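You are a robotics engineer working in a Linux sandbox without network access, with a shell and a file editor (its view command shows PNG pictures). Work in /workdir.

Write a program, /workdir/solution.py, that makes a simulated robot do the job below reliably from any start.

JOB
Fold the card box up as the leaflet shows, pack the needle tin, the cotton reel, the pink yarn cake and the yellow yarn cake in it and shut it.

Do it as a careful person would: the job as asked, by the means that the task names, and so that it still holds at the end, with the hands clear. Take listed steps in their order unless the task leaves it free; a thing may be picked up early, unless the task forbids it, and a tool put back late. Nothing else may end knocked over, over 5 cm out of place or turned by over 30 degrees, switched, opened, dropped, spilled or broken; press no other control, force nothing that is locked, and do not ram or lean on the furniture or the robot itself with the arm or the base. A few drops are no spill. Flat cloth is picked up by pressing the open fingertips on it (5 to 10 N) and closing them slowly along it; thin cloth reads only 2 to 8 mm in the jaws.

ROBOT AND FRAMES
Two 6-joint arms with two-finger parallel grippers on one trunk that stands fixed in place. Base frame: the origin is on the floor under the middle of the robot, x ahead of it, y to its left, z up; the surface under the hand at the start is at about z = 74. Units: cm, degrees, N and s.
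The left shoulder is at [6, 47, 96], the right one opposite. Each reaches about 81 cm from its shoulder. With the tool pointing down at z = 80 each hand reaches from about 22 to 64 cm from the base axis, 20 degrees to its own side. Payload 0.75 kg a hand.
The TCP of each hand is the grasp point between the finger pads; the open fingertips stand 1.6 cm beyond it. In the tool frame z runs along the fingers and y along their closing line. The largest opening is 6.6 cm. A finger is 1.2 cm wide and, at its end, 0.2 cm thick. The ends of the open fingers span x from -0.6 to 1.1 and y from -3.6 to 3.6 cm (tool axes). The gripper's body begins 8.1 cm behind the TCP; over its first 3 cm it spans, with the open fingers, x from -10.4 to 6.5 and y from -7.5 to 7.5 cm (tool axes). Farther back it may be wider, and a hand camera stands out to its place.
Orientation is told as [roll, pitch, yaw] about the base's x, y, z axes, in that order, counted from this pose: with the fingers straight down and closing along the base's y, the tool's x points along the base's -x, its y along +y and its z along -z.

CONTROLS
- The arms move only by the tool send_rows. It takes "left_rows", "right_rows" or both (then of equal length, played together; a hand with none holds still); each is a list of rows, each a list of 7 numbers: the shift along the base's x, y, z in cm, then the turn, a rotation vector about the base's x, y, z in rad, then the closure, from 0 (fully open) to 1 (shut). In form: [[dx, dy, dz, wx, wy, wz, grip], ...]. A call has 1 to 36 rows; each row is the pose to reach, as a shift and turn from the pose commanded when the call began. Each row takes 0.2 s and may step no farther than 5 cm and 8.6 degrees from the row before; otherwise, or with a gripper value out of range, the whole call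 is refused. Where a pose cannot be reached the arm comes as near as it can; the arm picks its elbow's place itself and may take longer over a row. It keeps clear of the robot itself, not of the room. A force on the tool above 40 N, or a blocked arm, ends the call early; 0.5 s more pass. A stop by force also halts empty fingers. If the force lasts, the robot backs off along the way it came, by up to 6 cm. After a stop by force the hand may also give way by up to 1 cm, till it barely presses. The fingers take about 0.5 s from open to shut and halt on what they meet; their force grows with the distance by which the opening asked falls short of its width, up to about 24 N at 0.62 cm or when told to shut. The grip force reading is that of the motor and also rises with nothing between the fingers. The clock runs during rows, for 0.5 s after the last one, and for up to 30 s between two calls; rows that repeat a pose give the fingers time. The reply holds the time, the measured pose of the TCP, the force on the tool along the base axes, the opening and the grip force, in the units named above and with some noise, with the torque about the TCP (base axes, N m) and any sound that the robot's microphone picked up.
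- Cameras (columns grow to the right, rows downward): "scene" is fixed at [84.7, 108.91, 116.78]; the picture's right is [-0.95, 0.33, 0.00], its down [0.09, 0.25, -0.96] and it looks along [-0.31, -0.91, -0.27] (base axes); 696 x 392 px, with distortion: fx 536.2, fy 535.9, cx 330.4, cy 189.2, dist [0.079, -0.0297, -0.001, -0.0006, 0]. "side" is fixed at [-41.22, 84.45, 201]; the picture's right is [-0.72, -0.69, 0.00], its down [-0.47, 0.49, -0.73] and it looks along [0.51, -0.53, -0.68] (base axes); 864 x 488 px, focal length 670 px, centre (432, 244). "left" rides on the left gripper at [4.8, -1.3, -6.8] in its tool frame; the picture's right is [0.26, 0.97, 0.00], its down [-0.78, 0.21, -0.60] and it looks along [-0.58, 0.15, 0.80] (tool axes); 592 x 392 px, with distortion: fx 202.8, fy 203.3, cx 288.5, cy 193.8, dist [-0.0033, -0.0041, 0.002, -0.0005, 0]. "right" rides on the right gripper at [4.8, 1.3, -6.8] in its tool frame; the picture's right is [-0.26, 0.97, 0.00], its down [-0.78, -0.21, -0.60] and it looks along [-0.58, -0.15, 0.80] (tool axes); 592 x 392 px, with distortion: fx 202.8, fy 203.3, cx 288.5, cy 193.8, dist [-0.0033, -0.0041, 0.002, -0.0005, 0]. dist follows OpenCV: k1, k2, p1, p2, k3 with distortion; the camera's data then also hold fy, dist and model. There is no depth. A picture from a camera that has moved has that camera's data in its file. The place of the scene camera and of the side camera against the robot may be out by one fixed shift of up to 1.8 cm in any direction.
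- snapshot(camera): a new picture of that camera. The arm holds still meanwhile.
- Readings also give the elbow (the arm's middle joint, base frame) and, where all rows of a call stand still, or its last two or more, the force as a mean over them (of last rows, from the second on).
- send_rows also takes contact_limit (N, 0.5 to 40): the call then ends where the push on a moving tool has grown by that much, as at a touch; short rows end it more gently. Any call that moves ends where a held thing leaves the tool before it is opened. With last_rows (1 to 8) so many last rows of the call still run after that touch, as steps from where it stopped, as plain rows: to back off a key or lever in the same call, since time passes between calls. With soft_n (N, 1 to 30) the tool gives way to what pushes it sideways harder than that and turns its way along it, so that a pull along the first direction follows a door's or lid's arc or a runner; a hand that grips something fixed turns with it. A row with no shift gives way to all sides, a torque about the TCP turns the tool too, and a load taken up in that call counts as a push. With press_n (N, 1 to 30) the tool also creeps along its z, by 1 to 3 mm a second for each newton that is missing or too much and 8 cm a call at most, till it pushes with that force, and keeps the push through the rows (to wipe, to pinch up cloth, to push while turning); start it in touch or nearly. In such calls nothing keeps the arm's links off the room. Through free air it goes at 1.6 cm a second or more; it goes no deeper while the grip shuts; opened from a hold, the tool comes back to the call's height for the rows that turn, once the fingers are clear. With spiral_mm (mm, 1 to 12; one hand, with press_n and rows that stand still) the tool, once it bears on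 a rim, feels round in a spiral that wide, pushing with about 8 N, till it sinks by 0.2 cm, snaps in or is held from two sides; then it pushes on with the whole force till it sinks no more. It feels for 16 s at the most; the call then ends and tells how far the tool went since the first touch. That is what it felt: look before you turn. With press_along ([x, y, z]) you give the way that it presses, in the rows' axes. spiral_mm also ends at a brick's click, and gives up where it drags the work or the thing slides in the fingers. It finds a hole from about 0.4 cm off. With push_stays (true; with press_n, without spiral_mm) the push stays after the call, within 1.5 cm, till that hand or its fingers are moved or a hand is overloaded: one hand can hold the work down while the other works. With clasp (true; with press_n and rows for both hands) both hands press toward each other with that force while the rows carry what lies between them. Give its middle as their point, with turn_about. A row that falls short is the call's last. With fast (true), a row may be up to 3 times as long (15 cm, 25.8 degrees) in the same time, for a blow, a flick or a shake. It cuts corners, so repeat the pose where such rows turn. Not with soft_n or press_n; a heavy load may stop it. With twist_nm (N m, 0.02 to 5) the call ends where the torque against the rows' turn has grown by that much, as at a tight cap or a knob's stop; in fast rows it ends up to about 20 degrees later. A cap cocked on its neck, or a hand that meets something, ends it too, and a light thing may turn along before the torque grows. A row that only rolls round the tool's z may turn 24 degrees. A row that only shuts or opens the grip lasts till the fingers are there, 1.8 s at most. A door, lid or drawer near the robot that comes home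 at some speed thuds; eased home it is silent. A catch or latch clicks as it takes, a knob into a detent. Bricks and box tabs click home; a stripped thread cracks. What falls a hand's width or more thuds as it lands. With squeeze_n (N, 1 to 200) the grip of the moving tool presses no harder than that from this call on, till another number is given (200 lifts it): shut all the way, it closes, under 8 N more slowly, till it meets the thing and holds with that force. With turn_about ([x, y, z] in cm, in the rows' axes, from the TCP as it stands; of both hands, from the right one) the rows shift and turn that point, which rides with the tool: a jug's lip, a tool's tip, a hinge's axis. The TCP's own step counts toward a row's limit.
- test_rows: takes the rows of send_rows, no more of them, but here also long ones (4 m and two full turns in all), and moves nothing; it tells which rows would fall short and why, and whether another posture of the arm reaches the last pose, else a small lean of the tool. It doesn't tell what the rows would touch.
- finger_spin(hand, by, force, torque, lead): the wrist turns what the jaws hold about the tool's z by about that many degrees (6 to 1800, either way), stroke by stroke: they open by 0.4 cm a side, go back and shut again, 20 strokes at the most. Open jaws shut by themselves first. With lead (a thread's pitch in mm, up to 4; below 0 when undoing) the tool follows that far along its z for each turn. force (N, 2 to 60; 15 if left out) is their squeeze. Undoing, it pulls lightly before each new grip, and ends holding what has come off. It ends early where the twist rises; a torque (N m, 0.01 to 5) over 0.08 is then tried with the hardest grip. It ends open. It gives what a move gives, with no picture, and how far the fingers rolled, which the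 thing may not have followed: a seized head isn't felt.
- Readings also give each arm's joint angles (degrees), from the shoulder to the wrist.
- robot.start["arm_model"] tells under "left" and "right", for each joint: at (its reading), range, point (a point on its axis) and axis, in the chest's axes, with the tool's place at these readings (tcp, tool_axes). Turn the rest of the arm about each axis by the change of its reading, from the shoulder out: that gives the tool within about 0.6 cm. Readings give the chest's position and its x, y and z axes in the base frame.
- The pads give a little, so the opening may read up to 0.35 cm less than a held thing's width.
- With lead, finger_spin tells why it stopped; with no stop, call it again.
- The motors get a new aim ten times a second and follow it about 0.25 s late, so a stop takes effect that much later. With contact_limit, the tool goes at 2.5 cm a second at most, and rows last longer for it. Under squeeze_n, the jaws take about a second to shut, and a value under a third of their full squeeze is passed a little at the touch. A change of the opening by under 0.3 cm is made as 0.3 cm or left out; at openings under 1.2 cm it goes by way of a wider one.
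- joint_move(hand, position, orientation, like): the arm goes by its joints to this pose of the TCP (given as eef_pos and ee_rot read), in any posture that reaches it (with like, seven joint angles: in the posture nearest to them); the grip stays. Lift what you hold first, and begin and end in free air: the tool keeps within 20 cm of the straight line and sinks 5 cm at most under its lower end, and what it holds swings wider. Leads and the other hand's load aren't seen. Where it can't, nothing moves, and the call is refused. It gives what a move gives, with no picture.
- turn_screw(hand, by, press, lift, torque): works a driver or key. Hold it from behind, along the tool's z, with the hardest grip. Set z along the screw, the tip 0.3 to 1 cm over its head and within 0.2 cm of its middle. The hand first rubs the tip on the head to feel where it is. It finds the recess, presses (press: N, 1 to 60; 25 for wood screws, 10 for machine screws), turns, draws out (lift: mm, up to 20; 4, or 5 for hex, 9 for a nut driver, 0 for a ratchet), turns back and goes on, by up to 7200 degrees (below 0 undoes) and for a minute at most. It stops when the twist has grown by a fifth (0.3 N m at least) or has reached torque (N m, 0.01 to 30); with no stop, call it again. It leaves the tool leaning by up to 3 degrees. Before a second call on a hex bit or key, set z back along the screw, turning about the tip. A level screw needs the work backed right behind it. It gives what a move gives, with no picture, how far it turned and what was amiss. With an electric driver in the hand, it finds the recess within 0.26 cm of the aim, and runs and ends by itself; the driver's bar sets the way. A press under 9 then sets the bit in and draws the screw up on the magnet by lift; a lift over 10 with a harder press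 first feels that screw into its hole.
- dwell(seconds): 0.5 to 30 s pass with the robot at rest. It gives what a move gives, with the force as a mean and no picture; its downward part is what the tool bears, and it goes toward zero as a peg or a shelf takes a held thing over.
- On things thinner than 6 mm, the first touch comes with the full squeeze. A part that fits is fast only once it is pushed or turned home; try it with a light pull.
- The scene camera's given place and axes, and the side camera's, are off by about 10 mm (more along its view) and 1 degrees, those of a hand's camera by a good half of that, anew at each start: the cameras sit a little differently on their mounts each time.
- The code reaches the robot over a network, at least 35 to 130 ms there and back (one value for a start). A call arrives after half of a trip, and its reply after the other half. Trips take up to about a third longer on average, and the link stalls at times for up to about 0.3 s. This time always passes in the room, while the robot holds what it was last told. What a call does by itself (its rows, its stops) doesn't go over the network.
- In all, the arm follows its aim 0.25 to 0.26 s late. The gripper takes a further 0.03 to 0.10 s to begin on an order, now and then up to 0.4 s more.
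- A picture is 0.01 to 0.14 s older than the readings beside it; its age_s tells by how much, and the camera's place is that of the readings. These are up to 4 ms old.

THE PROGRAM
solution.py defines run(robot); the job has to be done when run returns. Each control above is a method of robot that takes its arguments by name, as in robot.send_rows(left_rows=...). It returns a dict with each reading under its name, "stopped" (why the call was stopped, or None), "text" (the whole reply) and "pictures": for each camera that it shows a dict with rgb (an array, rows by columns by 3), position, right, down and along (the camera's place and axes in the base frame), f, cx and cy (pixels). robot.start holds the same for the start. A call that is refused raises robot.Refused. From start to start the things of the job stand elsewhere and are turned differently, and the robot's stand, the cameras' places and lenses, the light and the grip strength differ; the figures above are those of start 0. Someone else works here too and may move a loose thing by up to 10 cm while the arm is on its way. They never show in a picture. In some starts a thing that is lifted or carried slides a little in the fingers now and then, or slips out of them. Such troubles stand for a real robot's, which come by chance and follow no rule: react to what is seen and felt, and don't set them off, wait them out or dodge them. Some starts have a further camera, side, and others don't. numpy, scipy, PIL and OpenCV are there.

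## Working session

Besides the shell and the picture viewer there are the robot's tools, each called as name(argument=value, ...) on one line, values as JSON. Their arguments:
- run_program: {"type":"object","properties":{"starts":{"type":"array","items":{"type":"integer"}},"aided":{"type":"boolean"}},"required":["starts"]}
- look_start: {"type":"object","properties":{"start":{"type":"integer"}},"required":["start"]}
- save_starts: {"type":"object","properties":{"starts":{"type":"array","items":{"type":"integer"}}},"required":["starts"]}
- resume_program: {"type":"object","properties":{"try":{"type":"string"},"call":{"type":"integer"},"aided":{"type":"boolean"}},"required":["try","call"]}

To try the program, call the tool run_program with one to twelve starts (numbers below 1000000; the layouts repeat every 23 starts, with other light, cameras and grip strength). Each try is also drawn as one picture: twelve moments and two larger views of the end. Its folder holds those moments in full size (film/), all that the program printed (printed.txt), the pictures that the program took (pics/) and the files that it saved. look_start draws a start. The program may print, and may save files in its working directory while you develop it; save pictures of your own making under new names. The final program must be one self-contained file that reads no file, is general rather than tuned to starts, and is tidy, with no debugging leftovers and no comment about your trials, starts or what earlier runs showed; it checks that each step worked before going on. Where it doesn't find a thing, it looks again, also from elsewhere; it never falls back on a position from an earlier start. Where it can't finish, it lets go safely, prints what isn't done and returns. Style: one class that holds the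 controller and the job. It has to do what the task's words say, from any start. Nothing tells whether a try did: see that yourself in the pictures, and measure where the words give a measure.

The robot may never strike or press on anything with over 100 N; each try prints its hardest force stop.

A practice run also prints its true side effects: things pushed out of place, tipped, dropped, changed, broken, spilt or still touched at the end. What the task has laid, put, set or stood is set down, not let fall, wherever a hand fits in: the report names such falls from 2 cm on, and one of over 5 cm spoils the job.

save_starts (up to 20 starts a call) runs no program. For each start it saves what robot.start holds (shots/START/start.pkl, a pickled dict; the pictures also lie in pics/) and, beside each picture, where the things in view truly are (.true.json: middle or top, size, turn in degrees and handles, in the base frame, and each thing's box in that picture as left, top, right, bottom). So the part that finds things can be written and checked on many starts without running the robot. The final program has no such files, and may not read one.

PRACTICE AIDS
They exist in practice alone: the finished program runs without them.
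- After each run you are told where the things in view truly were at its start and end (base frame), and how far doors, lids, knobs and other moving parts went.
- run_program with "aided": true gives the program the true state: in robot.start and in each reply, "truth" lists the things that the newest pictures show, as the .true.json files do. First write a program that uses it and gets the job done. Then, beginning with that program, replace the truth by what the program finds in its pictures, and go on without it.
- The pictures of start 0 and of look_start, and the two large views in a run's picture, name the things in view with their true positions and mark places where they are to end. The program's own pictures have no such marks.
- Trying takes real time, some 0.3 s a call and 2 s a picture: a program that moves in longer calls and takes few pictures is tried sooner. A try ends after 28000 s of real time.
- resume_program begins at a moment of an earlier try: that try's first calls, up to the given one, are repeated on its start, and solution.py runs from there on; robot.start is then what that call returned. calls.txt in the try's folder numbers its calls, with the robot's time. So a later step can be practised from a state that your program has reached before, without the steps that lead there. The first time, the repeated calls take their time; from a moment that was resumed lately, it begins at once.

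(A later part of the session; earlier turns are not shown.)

```bash
cd /workdir && sed -n 400,740p prog/d_job.py; cat dev.py; cat mkdev.sh lg.sh build.sh
```

```text
                go([astride(*stage)], step=0.4)
            go([at(-2.7, 0.9, 0, 2.9, (0, -2), -1)], step=0.4)
            go([at(-1.5, 0.9, 0, 1.7, (0, -2), -1), at(-0.33, 0.9, 0, 0, (0, -2))], step=0.3, hold=4)
            go([at(-0.33, 0.9, 0, 0, (0, -2))], hold=8, squeeze_n=5 + attempt)
            go([at(-0.33, 0.4, 0, 0, (0, -14 - 2 * attempt))], step=0.2, hold=3)
            go([at(-0.33, 0.5, 0, 1.1, (0, -2), 0)], hold=4, squeeze_n=200)
            go([at(-0.33, 0.9, 0, 3, finger=0), at(-0.33, 7, 0, 3, finger=0)])
            if 'click' in self.sounds:
                go([Way(vec(0, -7.85, 8), lean(0, 0, 270), OPEN), Way(vec(0, -7.85, 5.9))], hold=2)
                go([Way(vec(0, -7.85, 5.7), push=vec(0, 0, -20))], hold=4)
                go([Way(vec(0, -7.85, 9), push=NO_PUSH)])
        self.sounds = ''
        self.until(done, act)
        self.stand_by(self.back)

    @staticmethod
    def on_lid(wall, lid, along, off):
        """A point along the lid from its crease and off its middle plane, toward the inside."""
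        crease = vec(0, 8.66, HALF_CARD) + rot(x=wall) @ vec(0, 5.28, 0)
        return crease + rot(x=wall + lid) @ vec(0, along, off)

    def look_at_tray(self):
        return self.look(self.front, 0, -8, ['back wall'])

    def fold_back_wall(self):
        """Tip the tray back till the lid's end stays off the table, then raise the lid from below."""
        crease = vec(0, 8.66, 0)

        def tipped(angle):
            return Way(crease + rot(x=-angle) @ (TRAY_GRIP - crease),
                       rot(x=-angle) @ lean(0, 0, 180))

        def raised(*steps):
            return [Way(self.on_lid(angle, 0, along, -0.3)) for angle, along in steps]

        def done():
            self.stand_by(self.front)
            self.look(self.back, 0, 24, ['back wall'])
            return self.angles['back wall'] > 17

        def act(attempt):
            self.stand_by(self.back)
            self.look_at_tray()
            self.bring_box(LID_Y, self.look_at_tray, near=True)
            self.travel(self.back, Way(vec(0, 38, 16), lean(90, 50, 90), 0))
            self.grip_tray()
            most = 46 + 3 * attempt
            self.go(self.front, *map(tipped, np.linspace(0, most, 5)), step=1.5, hold=15)
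            self.go(self.front, *map(tipped, np.linspace(most, 0, 5)), Way(push=vec(0, 0, -3)),
                    step=1.5, hold=3)
            self.go(self.back, Way(vec(0, 37, 0.9)), Way(vec(0, 29, 0.9)), step=1.5)
            self.go(self.back, *raised((10, 15), (20, 15), (35, 14.8), (50, 14.5), (65, 14),
                                       (80, 13.5), (88, 13.5)), step=1.2, hold=10)
            self.go(self.back, *raised((80, 13.8), (65, 13.8), (50, 13.8), (35, 13.8)),
                    Way(vec(0, 34, 8)), Way(vec(0, 38, 18)), step=1.5)
            self.go(self.front, Way(opening=2.6, push=NO_PUSH), hold=2)
            self.angles['back wall'] = 25.0
        self.until(done, act)

    def fold_on_lid(self, name, s, along, least, fold):
        """Fold a wing or the flap while the front hand holds the lid flat on the table."""
        def arc(*angles):
            return [Way(self.on_lid(angle, 0, along, 0.3) - vec(4 * s, 0, 0)) for angle in angles]

        def look_at_lid():
            self.stand_by(self.front)
            self.look(self.back, 0, 24, ['back wall'])

        def done():
            nonlocal rest
            if not self.push[self.front].any():
                look_at_lid()
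                self.bring_box(LID_Y, look_at_lid, near=s > 0)
                self.stand_by(self.back, 38)
                rest = self.angles['back wall']
                self.travel(self.front, arc(50)[0]._replace(tool=lean(270, 38, 270), opening=0))
                self.go(self.front, *arc(35, 25, 15, 5, 0), Way(push=vec(0, 0, -20)), step=1.5)
                self.angles['back wall'] = 0.0
            self.look(self.back, 4 * s, 30, [name], LID_PANELS)
            return self.angles[name] > least

        rest = self.angles['back wall']
        self.until(done, fold, 7)
        self.stand_by(self.back, 38)
        self.go(self.front, Way(push=NO_PUSH), *arc(5, 15, 25, 35, 50), step=1.5)
        self.angles['back wall'] = rest

    def fold_wing(self, s):
        name = 'wing', s

        def fold(attempt):
            more = 4 * attempt if self.angles[name] > 70 else 0
            self.fold_flank(name, self.back, 24.5, 7.7, 4.52, 10, 4.5, 158 + more, 7)
        self.fold_on_lid(name, s, 9.56, 88, fold)

    def fold_flap(self):
        """Fold the flap not quite square, so that it will bear on the front wall from inside."""
        width = 4.58

        def at(out, up, roll=3.5, opening=OPEN, push=(0, 0)):
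            middle = vec(0, 30.25 + out, up) + vec(0, -cosd(roll), sind(roll)) * opening / 2
            return Way(middle, rot(x=-roll) @ lean(0, 0, 180), opening, vec(0, -push[0], push[1]))

        def bending(angle, roll=30, opening=5, force=3.5):
            out, up = rot(z=angle)[:2, :2] @ vec(width - 1.3, -HALF_CARD) + vec(0, HALF_CARD)
            return at(out, up, roll, opening, force * vec(sind(angle), cosd(angle)))

        def go(ways, brace=0, **pace):
            held = [Way(push=vec(0, brace, -25))] * len(ways)
            self.move({self.back: ways, self.front: held}, **pace)

        def fold(attempt):
            force = 4 + 0.8 * attempt
            outside = [at(width + 0.6, 1), at(width + 0.6, 0.3), at(width + 0.6, 0, push=(0, -4))]
            touch = at(width - 0.22, 0, push=(force, -4))
            self.travel(self.back, at(width + 0.6, 9))
            if self.angles['flap'] < 25:
                go(outside, step=1.5, hold=1)
                go([touch] + [at(width * cosd(a) - 0.22, width * sind(a), push=(force, 0))
                              for a in (10, 20, 30)], 3, step=0.33, hold=3)
                go([at(width + 1.2, 3)] + outside, step=1.5, hold=1)
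                go([touch, at(width - 0.3, 0.6, 12, push=(force, 0)),
                    at(width - 0.7, 1.2, 35, push=(3.5, 1))], 3, step=0.25)
            else:
                go([at(width + 0.6, 1.2), at(width - 0.7, 1.2, 35)], step=1.5)
            go([at(width - 1.7, 1.9, 45, push=(3, 1.5))], 3, step=0.25)
            go([bending(60, 40, OPEN), bending(90, 30, OPEN), bending(118)], step=0.5, hold=2)
            self.wait(3)
            go([bending(90, force=0), bending(60, force=0), at(4, width - 1.5, 30, 5),
                at(7, 7, 30, 5)], step=1.2)
            self.angles['flap'] = 73.0
        self.fold_on_lid('flap', 0, 3.6, 52, fold)

    # Packing.

    def grasp(self, hand, name):
        """The way at which the hand can take a thing with least risk of touching anything else."""
        thing, place = THINGS[name], self.places[name]
        target = vec(*place[:2], self.origin[2] + 0.9)
        inward = heading(SHOULDER[hand] - target)
        cameras = (place[2], place[2] + 180) if thing.length > thing.width else (
            inward + np.arange(0, 360, 15))
        body = np.array([(x, y, z) for x, half, z in ((-11.8, 3, -11), (6, 3, -8.5), (0, 7.6, -8.5))
                         for y in (half, -half)])
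        others = [other[:2] for key, other in self.places.items() if key != name]
        choices = []
        for camera in cameras:
            for tilt in (0, 10, 20, 30, 40, 48, -10, -20):
                tool = lean(inward, tilt, camera)
                wrist = target - tool @ (FINGERTIP + vec(0, 0, WRIST_TO_TCP)) - SHOULDER[hand]
                roll = abs(wrapped(camera - inward))
                if np.linalg.norm(wrist) > WRIST_REACH - 0.5 or roll > 160:
                    continue
                points = target + body @ tool.T
                leaflet = np.minimum(points[:, 0] - 55, 32 - np.abs(points[:, 1])).max()
                fingers = [target[:2] + s * 4.2 * tool[:2, 1] for s in (1, -1)]
                room = min([np.linalg.norm(f - other) for f in fingers for other in others] + [6])
                cost = (abs(tilt) / 10 + 20 * abs(tool[2, 1]) + roll / 90 + max(leaflet, 0) - 2 * room
                        + max(np.abs(points[:, 1]).max() - 60, 0) + max(20 - points[:, 0].min(), 0))
                choices.append((cost, Way(self.in_box_frame(place) + vec(0, 0, 0.9),
                                          self.axes.T @ tool * vec(1, self.mirror, 1), OPEN)))
        for _, way in sorted(choices, key=lambda choice: choice[0])[:25]:
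            if self.within_reach(hand, way):
                return way
        raise RuntimeError(f'the {name} is out of reach')

    def within_reach(self, hand, way):
        rows = []
        final = self.joints_for(hand, way.tip, way.tool)
        above = self.joints_for(hand, way.tip + vec(0, 0, 10), way.tool)
        for joints in ((self.goal[hand] + above) / 2, above, final):
            load = self.deflection(hand, joints, NO_PUSH)
            rows.append(self.as_row(hand, *self.arm(hand, joints + load / 2)[:2], 0.0))
        return 'fall short' not in self.robot.test_rows(**{hand + '_rows': rows})['text']

    def sight_thing(self, name):
        """Bring the nearer hand over a thing, ready to take it, and find it anew from there."""
        for _ in range(6):
            expected = self.places[name]
            hand, other = ('left', 'right') if expected[1] > 0 else ('right', 'left')
            if abs((self.origin + self.axes @ self.aim(other).tip)[1] - expected[1]) < 35:
                self.stand_by(other)
            way = self.grasp(hand, name)
            self.travel(hand, way._replace(tip=way.tip - 9 * way.tool[:, 2]), hold=2)
            sightings = self.find_thing(self.snapshot(hand), name)
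            if sightings:
                self.places[name] = sightings[0][0]
                if np.linalg.norm((self.places[name] - expected)[:2]) < 1.5:
                    return hand
            else:
                self.search_thing(name)
        raise RuntimeError(f'the {name} does not stay in view')

    def holds(self, hand, name):
        return abs(self.gap(hand) - THINGS[name].grip) < 0.55

    def pick_up(self, hand, name):
        way = self.grasp(hand, name)
        self.go(hand, way._replace(tip=way.tip - 3 * way.tool[:, 2]), hold=1)
        self.go(hand, way._replace(tip=2 * way.tip - self.tip(hand) - 3 * way.tool[:, 2]), step=1.5)
        self.go(hand, Way(opening=0), hold=6, squeeze_n=8)
        if not self.holds(hand, name):
            raise RuntimeError(f'the {name} is not between the fingers')

    def carry(self, hand, name, goal, height, tool=None):
        """Carry the held thing at a height, set it down and let go of it."""
        start, goal = self.aim(hand).tip, goal + vec(0, 0, 0.9)
        self.carrying = True
        try:
            self.go(hand, Way(vec(*start[:2], height)), Way(vec(*goal[:2], height), tool))
            self.go(hand, Way(goal + vec(0, 0, 2)), Way(goal), step=1.5, hold=2)
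        finally:
            self.carrying = False
            self.places[name][:2] = (self.origin + self.axes @ self.tip(hand))[:2]
        if not self.holds(hand, name):
            raise RuntimeError(f'the {name} has slipped')
        self.go(hand, Way(opening=min(THINGS[name].width + 1.2, OPEN)), hold=3, squeeze_n=200)
        self.go(hand, Way(goal + vec(0, 0, 8)))

    def pack(self, name):
        def done():
            self.stand_by(self.back)
            view = self.look_at_tray()
            handled = np.abs(self.in_box_frame(self.places[name])).max() < 22
            return handled and self.shows_in_box(view, name)

        def act(_):
            if len(self.places) == len(THINGS):
                self.bring_box(PACKING_Y, self.look_at_tray)
            hand = self.sight_thing(name)
            home = 1 if hand == self.back else -1
            x, y = THINGS[name].slot
            self.stand_by(self.front if hand == self.back else self.back)
            self.pick_up(hand, name)
            self.carry(hand, name, vec(x, home * y + 0.15, 2 * HALF_CARD),
                       self.clear_height() + 1 if hand == self.back else 9, lean(0, 0, 180))
        self.until(done, act, 6)
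        del self.places[name]

    # Shutting.

    def shut_lid(self):
        """Raise the back wall, fold the lid over it and tuck the flap in behind the front wall."""
        def behind(tip, tilt, opening):
            return Way(tip + vec(0, cosd(tilt), -sind(tilt)) * opening / 2, lean(90, tilt, 180),
                       opening)

        def astride(lid, height=4.6, y=8.75):
            wall = vec(0, y, height)
            top = min((self.on_lid(90, lid, along, -HALF_CARD) for along in np.arange(3, 8, 0.02)),
                      key=lambda point: abs(np.linalg.norm(point - wall) - 6.5))
            return Way((wall + top) / 2, lean(90, heading((y - top[1], top[2] - height)), 180), 6.5)

        def on_flap(lid, flap, along):
            return Way(self.on_lid(90, lid, 16.31, 0) + rot(x=90 + lid + flap) @ vec(0, along, -0.45))

        def look():
            self.stand_by(self.back)
            self.look(self.front, 0, -12, ['back wall', 'lid'], guesses=LID_STATES)

        def done():
            look()
            return self.angles['back wall'] + self.angles['lid'] > 171

        def tuck():
            front, back = self.front, self.back
            self.bring_box(PACKING_Y, look)
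            self.travel(back, behind(vec(0, 33, 4), 50, 0) if self.angles['lid'] < 25
                        else astride(48, 4.6, 9.7)._replace(tip=vec(0, 22, 7)))
            self.travel(front, Way(vec(0, -12, 6), lean(270, 55, 270), 4))
            self.go(front, Way(vec(0, -8.95, 3.5)), step=1.5)
            if self.angles['lid'] < 25:
                self.go(back, *[behind(self.on_lid(a, 0, 13.5, -0.3), 50, 0)
                                for a in np.linspace(self.angles['back wall'] - 10, 90, 7)], step=1.2)
                self.go(back, *[behind(self.on_lid(90, lid, along, -0.2), tilt, opening)
                                for lid, along, tilt, opening
                                in ((15, 12, 50, 0), (28, 9, 50, 3), (38, 6.5, 48, 6.5))], step=0.8)
            self.angles.update(LID_STATES[1])
            self.go(back, astride(48, 4.6, 9.7), astride(58, 4.5, 9.5), astride(64), astride(69),
                    step=0.8, hold=2)
            self.go(front, Way(vec(0, -13, 4.5)), Way(vec(0, -13, 11)), on_flap(69, 35, 3), step=1.2)
            self.go(front, *[on_flap(69, flap, 3) for flap in (55, 75, 95, 114)], step=0.5, hold=2)
            self.move({front: [on_flap(78, 110, 2.3)], back: [astride(78, 4.4)]}, step=0.25, hold=2)
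            self.go(front, Way(vec(0, -10, 7)), Way(vec(0, -14, 10)), step=1)

        def act(_):
            leaving = astride(91.5, 4.2).tip + vec(0, 2, 3)
            if self.angles['back wall'] + self.angles['lid'] < 155:
                tuck()
            else:
                self.travel(self.back, astride(84, 4.3)._replace(tip=leaving))
                self.travel(self.front, Way(vec(0, -14, 10), lean(270, 55, 270), 4))
            self.go(self.back, astride(84, 4.3), astride(90, 4.3), astride(91.5, 4.2), step=0.25)
            self.angles.update(LID_STATES[2])
            self.go(self.front, Way(vec(0, -6, 9), lean(270, 30, 270)))
            self.go(self.front, Way(vec(0, -6, 5.5)), Way(push=vec(0, 0, -6)), step=0.5)
            self.wait(15)
            self.go(self.back, Way(leaving - vec(0, 1.3, 2.7)), Way(leaving), step=0.5)
            self.go(self.front, Way(vec(0, -6, 8), push=NO_PUSH), step=0.5)
        self.until(done, act, 6)
        self.stand_by(self.front)

    # The job.

    def steps(self):
        return [('find the blank', self.survey),
                ('find the things', self.find_things),
                ('clear the work area', self.clear_work_area),
                ('fold up the far side', partial(self.fold_side, 1)),
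                ('fold up the near side', partial(self.fold_side, -1)),
                ('fold in the ears', self.fold_ears),
                ('raise the front wall', self.raise_front_wall),
                ('lock the front wall', self.lock_front_wall),
                ('fold the back wall', self.fold_back_wall),
                ('fold the far wing', partial(self.fold_wing, 1)),
                ('fold the near wing', partial(self.fold_wing, -1)),
                ('fold the flap', self.fold_flap),
                *[(f'pack the {name}', partial(self.pack, name)) for name in THINGS],
                ('shut the lid', self.shut_lid)]

    def run(self):
        steps = self.steps()
        for index, (_, step) in enumerate(steps):
            try:
                step()
            except (RuntimeError, self.robot.Refused) as trouble:
                self.back_off()
                print(f'Not done, as {trouble}:', ', '.join(name for name, _ in steps[index:]))
                return
        print('The box is folded, packed and shut.')


def run(robot):
    BoxPacker(robot).run()


# ---- development harness ----
import base64, pickle, sys, time, traceback
np.set_printoptions(precision=2, suppress=True, linewidth=220)
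KEYS = {'front wall': 'front wall', 'wall top': 'wall top', 'inner wall': 'inner wall', 'back wall': 'back wall', 'lid': 'lid', 'flap': 'lid flap'}
def short(n): return n if isinstance(n, str) else f'{n[0]}{n[1]:+d}'
class Proxy:
    def __init__(s, robot, dev):
        s.r, s.dev, s.Refused, s.start, s.n = robot, dev, robot.Refused, robot.start, 0
    def __getattr__(s, k):
        def call(**kw):
            s.n += 1
            try: rep = getattr(s.r, k)(**kw)
            except s.Refused as e:
                s.dev.log(f'REFUSED {k} {e}'); raise
            s.dev.take(rep); s.last = rep
            return rep
        return call
class Dev(BoxPacker):
    def __init__(s, robot):
        s.T, s.shown, s.f, s.nv, s.t = {}, {}, open('log.txt', 'w'), 0, 0
        super().__init__(Proxy(robot, s)); s.take(robot.start); s.first = 0
    def take(s, rep):
        for t in rep.get('truth') or []: s.T[t['name']] = t
        s.t = rep.get('time_s', s.t)
    def log(s, *a, show=False):
        print(f'[{s.robot.n} {s.t:.0f}s]', *a, file=s.f, flush=True)
        if show: print(f'[{s.robot.n}]', *a)
    def tname(s, n):
        if isinstance(n, str): return 'card box ' + KEYS.get(n, n)
        side = 'right' if n[1] * s.mirror > 0 else 'left'
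        return f"card box {side} {'lid wing' if n[0] == 'wing' else n[0]}"
    def true_angles(s): return {n: s.T[s.tname(n)]['now'] for n in PANELS if 'now' in s.T.get(s.tname(n), {})}
    def box_error(s):
        b = s.T.get('card box')
        if not b: return f'box {s.origin} {heading(s.axes[0] * vec(1, -s.mirror, 1)):.1f}'
        yaw = heading(s.axes[:, 0] * s.mirror)
        return f"box {s.origin} err {s.origin[:2] - b['centre'][:2]} yaw {yaw:.1f} err {wrapped(yaw - b['yaw']):.1f}"
    def where(s, depth=2):
        f, tag = sys._getframe(depth), []
        while f and len(tag) < 2:
            if f.f_code.co_name not in ('move', 'go', 'work_front', 'play', 'note', 'anchor'): tag.append(f'{f.f_code.co_name}:{f.f_lineno}')
            f = f.f_back
        return '<'.join(tag)
    def note(s, reply):
        super().note(reply)
        now = {n: v for n, v in s.true_angles().items() if abs(v - s.shown.get(n, 0)) >= 1}; s.shown.update(now)
        x = ''
        for h in HANDS:
            t, a = s.tip(h), s.aim(h)
            if t[2] < 14 or np.linalg.norm(t - a.tip) > 0.6: x += f" {h[0].upper()}{t.round(1)} d{(t - a.tip).round(1)} F{(vec(*reply[h + '_force']) @ s.axes).round(0)} o{s.gap(h)}"
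        s.log(s.where(), x, ' '.join(f'{short(n)}={v}' for n, v in now.items()), ' '.join(re.findall('heard: [^.]*', reply['text'])),
              f"STOP {reply['stopped']}" if reply['stopped'] else '', 'REACH ' + reply['text'][:300] if 'out of reach' in reply['text'] else '')
    def snapshot(s, hand):
        pic = s.robot.snapshot(camera=hand)['pictures'][hand]; s.nv += 1
        with open(f'view{s.robot.n:03d}.pkl', 'wb') as f:
            pickle.dump(dict(hand=hand, pic={**pic, 'rgb': cv2.imencode('.png', pic['rgb'])[1]}, state=s.state(), truth=dict(s.T), where=s.where()), f)
        return s.read_picture(hand, pic)
    def state(s):
        return {k: v for k, v in s.__dict__.items() if k not in ('robot', 'surveyed', 'f', 'T', 'shown', 'first', 'readings')} | {
            'calls': s.robot.n, 'readings': {k: v for k, v in s.readings.items() if k not in ('pictures', 'truth', 'text')}}
    def fit_box(s, *a, **kw):
        s.lastfit = fit = super().fit_box(*a, **kw); return fit
    def match_box(s, view, steady, panels, hinges, guesses):
        ok = super().match_box(view, steady, panels, hinges, guesses); fit = s.__dict__.pop('lastfit'); T = s.true_angles()
        s.log(f'LOOK ok={ok} share {fit.share:.2f} n={len(fit.points)} sig {fit.sigma[[0, 1, 5]]}', s.box_error(),
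              ' '.join(f"{short(n)} {fit.angles[n]:.0f}±{g:.1f}/{T.get(n)}" for n, g in zip(hinges, fit.sigma[6:])))
        return ok
    def find_blank(s, views):
        t = time.process_time(); ok = super().find_blank(views); s.__dict__.pop('lastfit', None)
        s.log('BLANK', ok, s.mirror, s.box_error(), s.offsets, s.mounts, 'edge', s.table_edge, f'cpu {time.process_time() - t:.0f}'); return ok
    def calibrate(s, fits, fingers):
        e = super().calibrate(fits, fingers); s.log(f'CAL {e:.2f} fits', [(f.view.hand[0], len(f.points)) for f in fits]); return e
    def find_thing(s, view, name, *a, **kw):
        r = super().find_thing(view, name, *a, **kw); t = s.T.get(name)
        if r or 'find_things' not in s.where(): s.log('THING', name, [(p.round(1), round(e, 2)) for p, e in r], t and (t['centre'], t['yaw']))
        return r
    def back_off(s):
        s.log('MISHAP', ' | '.join(f'{f.name}:{f.lineno}' for f in traceback.extract_tb(sys.exc_info()[2])), sys.exc_info()[1], show=True)
        s.mishaps = getattr(s, 'mishaps', 0) + 1
        super().back_off()
        if s.mishaps > MAX_MISHAPS: raise Enough
    def steps(s):
        def wrap(i, name, step):
            def f():
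                if i > LAST_STEP: raise Enough
                s.log(f'STEP {i} {name}'); step(); s.__dict__.pop('lastfit', None)
                with open('states.txt', 'a') as g: print(i + 1, s.robot.n, base64.b64encode(pickle.dumps(s.state())).decode(), file=g)
                s.log(f'DONE {i} {name}', s.box_error(), ' '.join(f'{short(n)}={v}' for n, v in s.true_angles().items() if abs(v) > 3))
            return name, f
        return [wrap(i, *st) for i, st in enumerate(super().steps())][s.first:]
class Enough(Exception): pass
MAX_MISHAPS, LAST_STEP, RESUME = 6, 99, None
def run(robot):
    d = Dev(robot)
    if RESUME:
        st = pickle.loads(base64.b64decode(RESUME[1])); d.first = RESUME[0]; d.robot.n = st.pop('calls')
        if 'left_joint angles' in robot.start: st.pop('readings')
        d.__dict__.update(st)
    try: d.run()
    except Enough: print('enough')
    except Exception:
        d.log('CRASH', traceback.format_exc(), show=True)
    print(f't={d.t:.0f}', ' '.join(f'{short(n)}={v}' for n, v in d.true_angles().items() if abs(v) > 3))
#!/bin/bash
# usage: mkdev.sh [python settings] [run step]   e.g. mkdev.sh "LAST_STEP=4" 079_start5 3
./build.sh; cat main.py dev.py > solution.py; echo "$1" >> solution.py
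if [ -n "$2" ]; then l=$(grep "^$3 " runs/$2*/states.txt | tail -1); echo "RESUME=($3,'$(echo $l | cut -d' ' -f3)')" >> solution.py; echo "resume at call $(echo $l | cut -d' ' -f2) of $(ls -d runs/$2*)"; fi
python3 -m py_compile solution.py
#!/bin/bash
# summary of runs: lg.sh 081
for d in runs/$1*; do echo "== $d"; grep -E "${2:-LOOK|DONE|MISHAP|CRASH|STOP|heard}" $d/log.txt | grep -v "find the" | sed -e 's/ sig \[[^]]*\]//' -e 's/ box \[ *\([-0-9.]*\) *\([-0-9.]*\) *[0-9.]* *\]/ (\1 \2)/' -e 's/np.float64//g' | cut -c1-${3:-200}; done
#!/bin/bash
cat prog/a_head.py prog/b_motion.py prog/c_vision.py prog/d_job.py > main.py
```

```bash
cd /workdir && awk '/STEP 5/,0' runs/088_start12/log.txt | sed -e 's/np.float64//g' | cut -c1-260 | awk '/STEP 6/,0' | head -90
```

```text
[181 385s] STEP 6 raise the front wall
[182 387s] travel:371<stand_by:379  R[  0.1 -11.5   0.7] d[0.1 0.  0.2] F[-3. -1. 21.] o6.6    
[183 389s] travel:368<look:602  R[  0.3 -11.8   9.2] d[ 0.3 -0.3  0.2] F[-1. -1. -6.] o6.6    
[184 392s] travel:371<look:602     
[185 392s] LOOK ok=True share 0.89 n=182 sig [0.02 0.03 0.09] box [39.3  -1.66 73.94] err [-0.2  -0.06] yaw 1.8 err -0.2 front wall 1±1.0/-0.1
[186 394s] travel:371<press:383  L[-0.4  7.2  7.9] d[-0.4  0.2 -0.1] F[-3.  3.  2.] o0.0    
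[187 397s] press:384<hold_floor:1101  L[-0.1  6.9  0.6] d[-0.1 -0.1  0.1] F[-4.  3. 25.] o0.0    
[188 400s] travel:371<act:1115  L[-0.1  7.   0.5] d[-0.1 -0.   0. ] F[-3.  2. 25.] o0.0 R[ -0.1 -17.1   8.4] d[-0.1  0.   0.2] F[1. 1. 5.] o6.6    
[189 402s] act:1116<until:775  L[-0.2  6.9  0.5] d[-0.2 -0.1  0. ] F[-4.  3. 25.] o0.0 R[ -0.1 -17.1   0.5] d[-0.1 -0.   0. ] F[1. 1. 4.] o6.6    
[190 403s] act:1117<until:775  L[-0.2  6.9  0.5] d[-0.2 -0.1  0. ] F[-4.  3. 24.] o0.0 R[ -0.1 -17.1   0.3] d[-0.1 -0.   0.1] F[0. 0. 8.] o6.56    
[191 406s] act:1118<until:775  L[-0.1  7.   0.6] d[-0.1 -0.   0.1] F[-5.  9. 26.] o0.0 R[ -0.2 -16.5   1.7] d[-0.2 -0.3 -0.2] F[ 9. -0. -7.] o6.6 front wall=3.3 wall top=2.2 inner wall=1.8   
[192 408s] act:1119<until:775  L[-0.1  6.9  0.6] d[-0.1 -0.1  0.1] F[-3.  7. 25.] o0.0 R[ -0.  -15.6   4.9] d[-0.   0.5  0.2] F[ 9.  3. -6.] o6.6 front wall=13.3 wall top=7.7 inner wall=6.8   
[193 413s] act:1120<until:775  L[-0.1  6.9  0.6] d[-0.1 -0.1  0.1] F[-5.  3. 25.] o0.0 R[-0.3 -5.6 11.6] d[-0.3  0.3  0.1] F[-8. -9.  1.] o6.6 front wall=86.8   
[194 416s] act:1123<until:775  L[-0.1  6.9  0.6] d[-0.1 -0.1  0.1] F[-4.  4. 24.] o0.0 R[  0.  -21.2   6.9] d[0.  0.1 0.2] F[ 9.  3. -5.] o6.6 front wall=42.0 wall top=1.4 inner wall=1.4   
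[195 417s] travel:368<look:602  L[-0.1  6.9  0.6] d[-0.1 -0.1  0.1] F[-5.  3. 25.] o0.0 R[  0.  -21.2  10.8] d[0.  0.1 0. ] F[-1.  1. -6.] o6.6    
[196 421s] travel:371<look:602  L[-0.1  6.9  0.6] d[-0.1 -0.1  0.1] F[-4.  3. 23.] o0.0    
[197 421s] LOOK ok=True share 0.93 n=127 sig [0.03 0.05 0.11] box [39.4  -1.65 73.94] err [-0.2   0.05] yaw 1.8 err -0.2 front wall 43±0.4/42.0
[197 421s] DONE 6 raise the front wall box [39.4  -1.65 73.94] err [-0.2   0.05] yaw 1.8 err -0.2 front wall=42.0 side+1=87.9 front ear+1=90.4 back ear+1=90.5 side-1=87.3 front ear-1=90.4 back ear-1=90.7
[197 421s] STEP 7 lock the front wall
[198 423s] travel:371<look:602  L[-0.2  6.9  0.6] d[-0.1 -0.1  0.1] F[-4.  3. 24.] o0.0    
[199 423s] LOOK ok=True share 0.92 n=130 sig [0.02 0.03 0.09] box [39.42 -1.68 73.94] err [-0.18  0.02] yaw 1.8 err -0.2 front wall 44±0.4/42.0
[200 427s] travel:371<bend_inner_wall:1144  L[-0.2  6.9  0.6] d[-0.1 -0.1  0.1] F[-5.  3. 24.] o0.0 R[ -0.  -21.4   4.8] d[-0.  -0.1  0.1] F[3. 2. 4.] o6.6    
[201 430s] bend_inner_wall:1145<act:1161  L[-0.2  6.9  0.6] d[-0.1 -0.1  0.1] F[-4.  2. 24.] o0.0 R[ -0.3 -10.8   8.2] d[-0.3  0.3  0.1] F[-8. -7.  2.] o4.76 front wall=88.9 wall top=3.5 inner wall=2.7   
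[202 433s] bend_inner_wall:1148<act:1161  L[-0.2  6.9  0.6] d[-0.1 -0.1  0.1] F[-4.  1. 22.] o0.0 R[-0.1 -7.1  5.8] d[-0.1  0.   0.2] F[-8. -7.  6.] o4.79 front wall=90.5 wall top=56.8 inner wall=14.1   
[203 434s] act:1165<until:775  L[-0.2  6.9  0.6] d[-0.  -0.1  0.1] F[-3.  2. 23.] o0.0 R[-0.  -6.8  4.8] d[-0.  -0.1  0.3] F[-0.  0. 10.] o4.86 wall top=69.6 inner wall=15.9 front ear-1=91.9   
[204 435s] act:1165<until:775  L[-0.2  6.9  0.6] d[-0.  -0.1  0.1] F[-3.  1. 23.] o0.0 R[ 0.  -6.9  3.8] d[ 0.  -0.2  0. ] F[-8. -6.  7.] o4.59 wall top=76.2 inner wall=31.0   
[205 436s] act:1165<until:775  L[-0.2  6.9  0.6] d[-0.  -0.1  0.1] F[-3.  1. 23.] o0.0 R[-0.  -7.   3.3] d[-0.  -0.2  0.1] F[-7. -7.  7.] o3.81 wall top=79.0 inner wall=43.4   
[206 438s] act:1165<until:775  L[-0.2  6.9  0.6] d[-0.  -0.1  0.1] F[-4.  3. 24.] o0.0 R[ 0.1 -7.3  2.9] d[ 0.1 -0.1  0.2] F[-6. -6.  6.] o3.33 front wall=87.6 inner wall=57.8 front ear+1=89.4 front ear-1=89.4   
[207 439s] act:1165<until:775  L[-0.2  6.9  0.6] d[-0.1 -0.2  0.1] F[ 1. -1.  2.] o0.0 R[ 0.1 -7.6  2.6] d[ 0.1 -0.1  0.3] F[2. 3. 1.] o2.75 wall top=77.3 inner wall=70.8  STOP stopped in row 2 (right hand): the held thing left the tool; the commanded pose is 
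[208 441s] act:1165<until:775  L[-0.1  6.9  0.6] d[ 0.  -0.1  0.1] F[ 0. -1. 24.] o0.0 R[-0.1 -7.7  2.1] d[-0.1 -0.2 -0.1] F[-7. -6.  5.] o2.65 inner wall=76.9   
[209 442s] act:1165<until:775  L[-0.1  6.8  0.7] d[-0.  -0.2  0.2] F[ 1. -0.  1.] o0.0 R[-0.1 -8.   1.9] d[-0.1 -0.1 -0.1] F[-0. -0.  1.] o1.8 front wall=88.8 wall top=79.0 inner wall=87.9  STOP stopped in row 2 (right hand): the held thing left the tool; the 
[210 443s] act:1165<until:775  L[-0.1  6.9  0.6] d[ 0.1 -0.2  0.1] F[-3.  0. 27.] o0.0 R[-0.  -8.   1.9] d[-0.  -0.1 -0.1] F[ 3.  4. -1.] o1.8    
[211 445s] act:1166<until:775  L[-0.1  6.9  0.6] d[ 0.  -0.2  0.1] F[-6.  1. 28.] o0.0 R[-0.  -7.4  0.8] d[-0.  -0.  -0.1] F[-8. -9.  3.] o2.92 wall top=75.5 inner wall=81.8   
[212 447s] act:1167<until:775  L[-0.1  6.8  0.6] d[ 0.  -0.2  0.1] F[-6.  3. 28.] o0.0 R[ 0.  -8.3  0.7] d[ 0.   0.  -0.2] F[ 9. 10.  1.] o0.88 front wall=90.0 wall top=69.6 inner wall=110.4   
[213 449s] act:1168<until:775  L[-0.1  6.8  0.6] d[ 0.  -0.2  0.1] F[-5.  3. 28.] o0.0 R[ 0.1 -8.4  0.6] d[ 0.1 -0.1 -0.3] F[ 8. 10.  0.] o0.88    
[214 451s] act:1169<until:775  L[-0.1  6.8  0.6] d[ 0.  -0.2  0.1] F[-5.  3. 28.] o0.0 R[ 0.1 -8.3  0.4] d[ 0.1 -0.   0. ] F[-3. -2. 13.] o0.88 wall top=70.8 inner wall=109.3   
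[215 453s] act:1170<until:775  L[-0.1  6.9  0.6] d[ 0.1 -0.2  0.1] F[-6.  2. 28.] o0.0 R[-0.1 -8.4  0.3] d[-0.1 -0.  -0.2] F[ 1.  1. -1.] o1.19 wall top=69.4   
[216 455s] act:1171<until:775  L[-0.1  6.9  0.6] d[ 0.1 -0.2  0.1] F[-5.  2. 28.] o0.0 R[-0.1 -8.3  6.7] d[-0.1 -0.  -0.3] F[-1. -1. -5.] o2.99 front wall=54.0 wall top=44.8 inner wall=64.5   
[217 455s] travel:368<look:602  L[-0.1  6.9  0.6] d[ 0.1 -0.2  0.1] F[-5.  2. 29.] o0.0 R[-0.  -8.3  8.9] d[-0.   0.  -0.1] F[-1.  1. -5.] o2.99 front wall=51.6   
[218 456s] travel:369<look:602  L[-0.1  6.9  0.6] d[ 0.1 -0.2  0.1] F[-5.  3. 28.] o0.0 R[-0.  -8.3  9.1] d[-0.   0.   0.1] F[ 1.  2. -5.] o2.99    
[219 460s] travel:371<look:602  L[-0.   6.8  0.6] d[ 0.1 -0.2  0.1] F[-5.  3. 28.] o0.0    
[220 460s] LOOK ok=False share 0.53 n=83 sig [0.03 0.06 0.12] box [39.42 -1.68 73.94] err [-0.28  0.02] yaw 1.8 err -0.2 front wall 52±0.9/51.6
[220 460s] LOOK ok=False share 0.54 n=86 sig [0.03 0.07 0.12] box [39.   -4.   73.94] err [-0.7 -2.3] yaw -1.2 err -3.2 front wall 53±0.9/51.6
[221 462s] travel:371<look:602  L[-0.   6.8  0.6] d[ 0.1 -0.2  0.1] F[-5.  3. 28.] o0.0    
[222 462s] LOOK ok=False share 0.56 n=89 sig [0.03 0.05 0.12] box [39.42 -1.68 73.94] err [-0.28  0.02] yaw 1.8 err -0.2 front wall 54±0.8/51.6
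[222 462s] LOOK ok=False share 0.55 n=88 sig [0.03 0.05 0.12] box [39.   -4.   73.94] err [-0.7 -2.3] yaw -1.2 err -3.2 front wall 54±0.8/51.6
[223 465s] travel:371<look:602  L[-0.   6.8  0.6] d[ 0.1 -0.2  0.1] F[-5.  2. 28.] o0.0    
[224 465s] LOOK ok=True share 0.69 n=116 sig [0.02 0.04 0.13] box [39.45 -1.64 73.94] err [-0.25  0.06] yaw 1.7 err -0.3 front wall 51±0.6/51.6
[225 468s] travel:371<act:1158  L[-0.1  6.8  0.6] d[ 0.1 -0.2  0.1] F[-4.  1. 28.] o0.0 R[ -0.1 -14.8   5.2] d[-0.1 -0.1  0.1] F[ 1. -1.  4.] o4.79    
[226 471s] act:1159<until:775  L[-0.1  6.8  0.6] d[ 0.1 -0.2  0.1] F[-4.  3. 28.] o0.0 R[ 0.3 -7.2  5. ] d[ 0.3 -0.5 -0.1] F[-8. -9.  4.] o4.83 front wall=83.8   
[227 472s] act:1165<until:775  L[-0.1  6.8  0.6] d[ 0.1 -0.2  0.1] F[-5.  2. 28.] o0.0 R[ 0.4 -7.2  4.4] d[ 0.4 -0.5 -0.1] F[-0. -4.  5.] o4.83 front wall=82.3   
[228 474s] act:1165<until:775  L[-0.1  6.8  0.6] d[ 0.1 -0.2  0.1] F[-4.  2. 28.] o0.0 R[ 0.1 -7.3  3.5] d[ 0.1 -0.6 -0.2] F[-7. -7.  4.] o4.56 front wall=78.0 wall top=48.9 inner wall=73.7 side+1=89.1 side-1=89.1   
[229 474s] act:1165<until:775  L[-0.1  6.8  0.6] d[ 0.1 -0.2  0.1] F[-4.  2. 28.] o0.0 R[ 0.  -7.3  3.1] d[ 0.  -0.5 -0.1] F[-7. -6.  7.] o4.01 front wall=82.3 wall top=50.1 inner wall=80.5   
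[230 476s] act:1165<until:775  L[-0.1  6.7  0.7] d[ 0.1 -0.3  0.2] F[1. 1. 3.] o0.0 R[ 0.1 -7.5  2.6] d[ 0.1 -0.4 -0.1] F[1. 2. 2.] o3.43 front wall=85.7 wall top=55.4 inner wall=85.9  STOP stopped in row 2 (right hand): the held thing left the tool; the comma
[231 477s] act:1165<until:775  L[-0.   6.7  0.6] d[ 0.1 -0.3  0.1] F[-5. -1. 23.] o0.0 R[ 0.  -7.5  2.4] d[ 0.  -0.4 -0.3] F[-6. -6.  5.] o3.43 wall top=56.7 inner wall=87.3   
[232 478s] act:1165<until:775  L[-0.   6.7  0.5] d[ 0.1 -0.2  0. ] F[-5. -1. 24.] o0.0 R[-0.1 -7.7  2.1] d[-0.1 -0.2 -0.2] F[-7. -6.  3.] o2.65 front wall=87.7 wall top=62.4 inner wall=92.2   
[233 480s] act:1165<until:775  L[-0.   6.8  0.5] d[ 0.1 -0.2  0. ] F[-4.  0. 25.] o0.0 R[-0.  -8.1  1.8] d[-0.  -0.2 -0.2] F[ 9.  8. -1.] o1.7 front wall=89.1 wall top=66.8 inner wall=102.2   
[234 481s] act:1166<until:775  L[0.  6.7 0.6] d[ 0.2 -0.3  0.1] F[-4. -0. 25.] o0.0 R[-0.2 -7.6  0.6] d[-0.2 -0.2 -0.3] F[-6. -8.  4.] o2.65 wall top=63.4 inner wall=96.3   
[235 484s] act:1167<until:775  L[0.  6.7 0.6] d[ 0.2 -0.3  0.1] F[-4. -0. 25.] o0.0 R[-0.  -8.4  0.5] d[-0.  -0.1 -0.4] F[10. 11.  0.] o0.82 wall top=69.1 inner wall=110.9   
[236 486s] act:1168<until:775  L[-0.   6.7  0.6] d[ 0.1 -0.3  0.1] F[-3. -1. 25.] o0.0 R[-0.1 -8.5  0.5] d[-0.1 -0.1 -0.4] F[ 6.  9. -1.] o0.88    
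[237 488s] act:1169<until:775  L[0.  6.7 0.6] d[ 0.2 -0.3  0.1] F[-2. -1. 24.] o0.0 R[-0.1 -8.4  0.3] d[-0.1 -0.1 -0.1] F[-6. -4. 14.] o0.92    
[238 490s] act:1170<until:775  L[0.  6.7 0.6] d[ 0.2 -0.2  0.1] F[-5.  0. 25.] o0.0 R[-0.1 -8.5  0.3] d[-0.1 -0.2 -0.2] F[ 5.  6. -0.] o1.19 inner wall=109.5   
[239 491s] act:1171<until:775  L[-0.   6.7  0.6] d[ 0.1 -0.2  0.1] F[-5.  0. 26.] o0.0 R[-0.1 -8.5  6.8] d[-0.1 -0.2 -0.2] F[-0. -1. -5.] o2.99 front wall=51.8 wall top=44.6 inner wall=65.8 side+1=88.1 side-1=87.6   
[240 492s] travel:368<look:602  L[-0.   6.7  0.6] d[ 0.1 -0.2  0.1] F[-4. -0. 25.] o0.0 R[-0.1 -8.5  8.8] d[-0.1 -0.1 -0.2] F[-0.  0. -6.] o2.99    
[241 493s] travel:369<look:602  L[-0.   6.7  0.6] d[ 0.1 -0.2  0.1] F[-3.  0. 26.] o0.0 R[-0.1 -8.3  9. ] d[-0.1 -0.   0. ] F[-1.  1. -5.] o2.99    
[242 497s] travel:371<look:602  L[-0.   6.7  0.6] d[ 0.1 -0.2  0.1] F[-3. -1. 25.] o0.0    
[243 497s] LOOK ok=False share 0.54 n=86 sig [0.03 0.06 0.12] box [39.45 -1.64 73.94] err [-0.35  0.06] yaw 1.7 err -0.3 front wall 53±0.9/51.7
[243 497s] LOOK ok=False share 0.57 n=90 sig [0.03 0.06 0.12] box [40.   -4.   73.94] err [ 0.2 -2.3] yaw -1.3 err -3.3 front wall 53±0.9/51.7
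[244 499s] travel:371<look:602  L[-0.   6.7  0.6] d[ 0.1 -0.2  0.1] F[-3. -1. 25.] o0.0    
[245 499s] LOOK ok=False share 0.51 n=82 sig [0.03 0.07 0.12] box [39.45 -1.64 73.94] err [-0.35  0.06] yaw 1.7 err -0.3 front wall 52±0.9/51.7
[245 499s] LOOK ok=False share 0.52 n=84 sig [0.03 0.06 0.12] box [40.   -4.   73.94] err [ 0.2 -2.3] yaw -1.3 err -3.3 front wall 53±0.9/51.7
[246 502s] travel:371<look:602  L[-0.   6.7  0.6] d[ 0.1 -0.2  0.1] F[-3. -1. 25.] o0.0    
[247 502s] LOOK ok=True share 0.72 n=119 sig [0.02 0.04 0.14] box [39.53 -1.65 73.94] err [-0.27  0.05] yaw 1.7 err -0.3 front wall 51±0.6/51.7
[248 505s] travel:371<act:1158  L[-0.1  6.7  0.6] d[ 0.1 -0.2  0.1] F[-3. -1. 26.] o0.0 R[ -0.2 -14.8   5.1] d[-0.2 -0.1  0. ] F[0. 0. 4.] o5.03    
[249 508s] act:1159<until:775  L[-0.1  6.7  0.6] d[ 0.1 -0.2  0.1] F[-3. -1. 26.] o0.0 R[ 0.3 -7.3  5.1] d[ 0.3 -0.6  0. ] F[-7. -8.  5.] o4.79 front wall=83.5   
[250 509s] act:1165<until:775  L[-0.1  6.7  0.6] d[ 0.1 -0.2  0.1] F[-3. -1. 25.] o0.0 R[ 0.3 -7.2  4.4] d[ 0.3 -0.5 -0.1] F[-5. -6.  3.] o4.76 front wall=82.0   
[251 510s] act:1165<until:775  L[-0.   6.8  0.6] d[ 0.2 -0.2  0.1] F[-4.  0. 25.] o0.0 R[ 0.1 -7.4  3.4] d[ 0.1 -0.6 -0.3] F[-6. -7.  4.] o4.39 front wall=79.4 wall top=48.3 inner wall=75.2 side-1=88.8   
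[252 511s] act:1165<until:775  L[-0.   6.8  0.6] d[ 0.2 -0.2  0.1] F[-3. -0. 25.] o0.0 R[ 0.1 -7.4  3.1] d[ 0.1 -0.5 -0. ] F[-7. -7.  6.] o3.88 front wall=82.4 wall top=49.4 inner wall=81.6 side+1=89.4   
[253 513s] act:1165<until:775  L[-0.   6.8  0.6] d[ 0.2 -0.2  0.1] F[-3. -2. 25.] o0.0 R[-0.  -7.4  2.6] d[-0.  -0.3 -0.1] F[-7. -6.  4.] o3.4 front wall=85.4 wall top=52.2 inner wall=88.7   
[254 514s] act:1165<until:775  L[-0.   6.8  0.6] d[ 0.2 -0.2  0.1] F[-3. -1. 25.] o0.0 R[ 0.  -7.6  2.3] d[ 0.  -0.2  0. ] F[-7. -7.  3.] o2.69 front wall=87.5 wall top=60.0 inner wall=92.4   
[255 516s] act:1165<until:775  L[-0.   6.7  0.7] d[ 0.2 -0.3  0.2] F[ 0. -1.  2.] o0.0 R[ 0.1 -8.   2. ] d[ 0.1 -0.1  0. ] F[2. 2. 1.] o1.73 front wall=89.0 wall top=66.6 inner wall=101.1 side+1=88.2  STOP stopped in row 2 (right hand): the held thing left the
[256 516s] act:1165<until:775  L[0.  6.7 0.6] d[ 0.2 -0.3  0.1] F[ 0. -2. 23.] o0.0 R[ 0. -8.  2.] d[ 0.  -0.1 -0. ] F[ 7.  7. -0.] o1.7    
[257 518s] act:1166<until:775  L[0.  6.7 0.6] d[ 0.3 -0.3  0.1] F[-0. -3. 23.] o0.0 R[-0.2 -7.4  0.7] d[-0.2 -0.  -0.2] F[-9. -9.  3.] o2.92 wall top=62.4 inner wall=94.3   
[258 520s] act:1167<until:775  L[-0.   6.8  0.5] d[ 0.2 -0.2  0. ] F[-0. -2. 24.] o0.0 R[-0.  -8.4  0.4] d[-0.  -0.1 -0.5] F[10. 11. -7.] o0.85 front wall=90.0 wall top=69.0 inner wall=111.0   
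[259 522s] act:1168<until:775  L[0.  6.8 0.6] d[ 0.3 -0.2  0.1] F[ 0. -2. 23.] o0.0 R[-0.1 -8.4  0.5] d[-0.1 -0.  -0.4] F[ 8. 10. -6.] o0.85    
[260 524s] act:1169<until:775  L[-0.   6.7  0.6] d[ 0.2 -0.3  0.1] F[-1. -2. 24.] o0.0 R[-0.1 -8.3  0.4] d[-0.1 -0.  -0. ] F[ 2.  5. 16.] o0.85    
[261 526s] act:1170<until:775  L[-0.   6.7  0.6] d[ 0.2 -0.3  0.1] F[-2. -2. 25.] o0.0 R[-0.1 -8.4  0.3] d[-0.1 -0.  -0.2] F[ 7.  7. -2.] o1.19 inner wall=109.2   
[262 528s] act:1171<until:775  L[0.1 6.8 0.6] d[ 0.3 -0.2  0.1] F[-1. -1. 25.] o0.0 R[-0.2 -8.5  6.8] d[-0.2 -0.2 -0.2] F[ 3.  3. -6.] o2.99 front wall=51.8 wall top=44.6 inner wall=66.1 side-1=87.6   
[263 529s] travel:368<look:602  L[0.1 6.8 0.6] d[ 0.3 -0.2  0.1] F[-1. -1. 25.] o0.0 R[-0.2 -8.6  8.6] d[-0.2 -0.2 -0.4] F[-0.  0. -5.] o2.99    
[264 530s] travel:369<look:602  L[0.1 6.8 0.6] d[ 0.3 -0.2  0.1] F[-0. -2. 24.] o0.0 R[ 0.1 -8.4  9.2] d[ 0.1 -0.   0.2] F[ 1.  2. -5.] o2.99    
```

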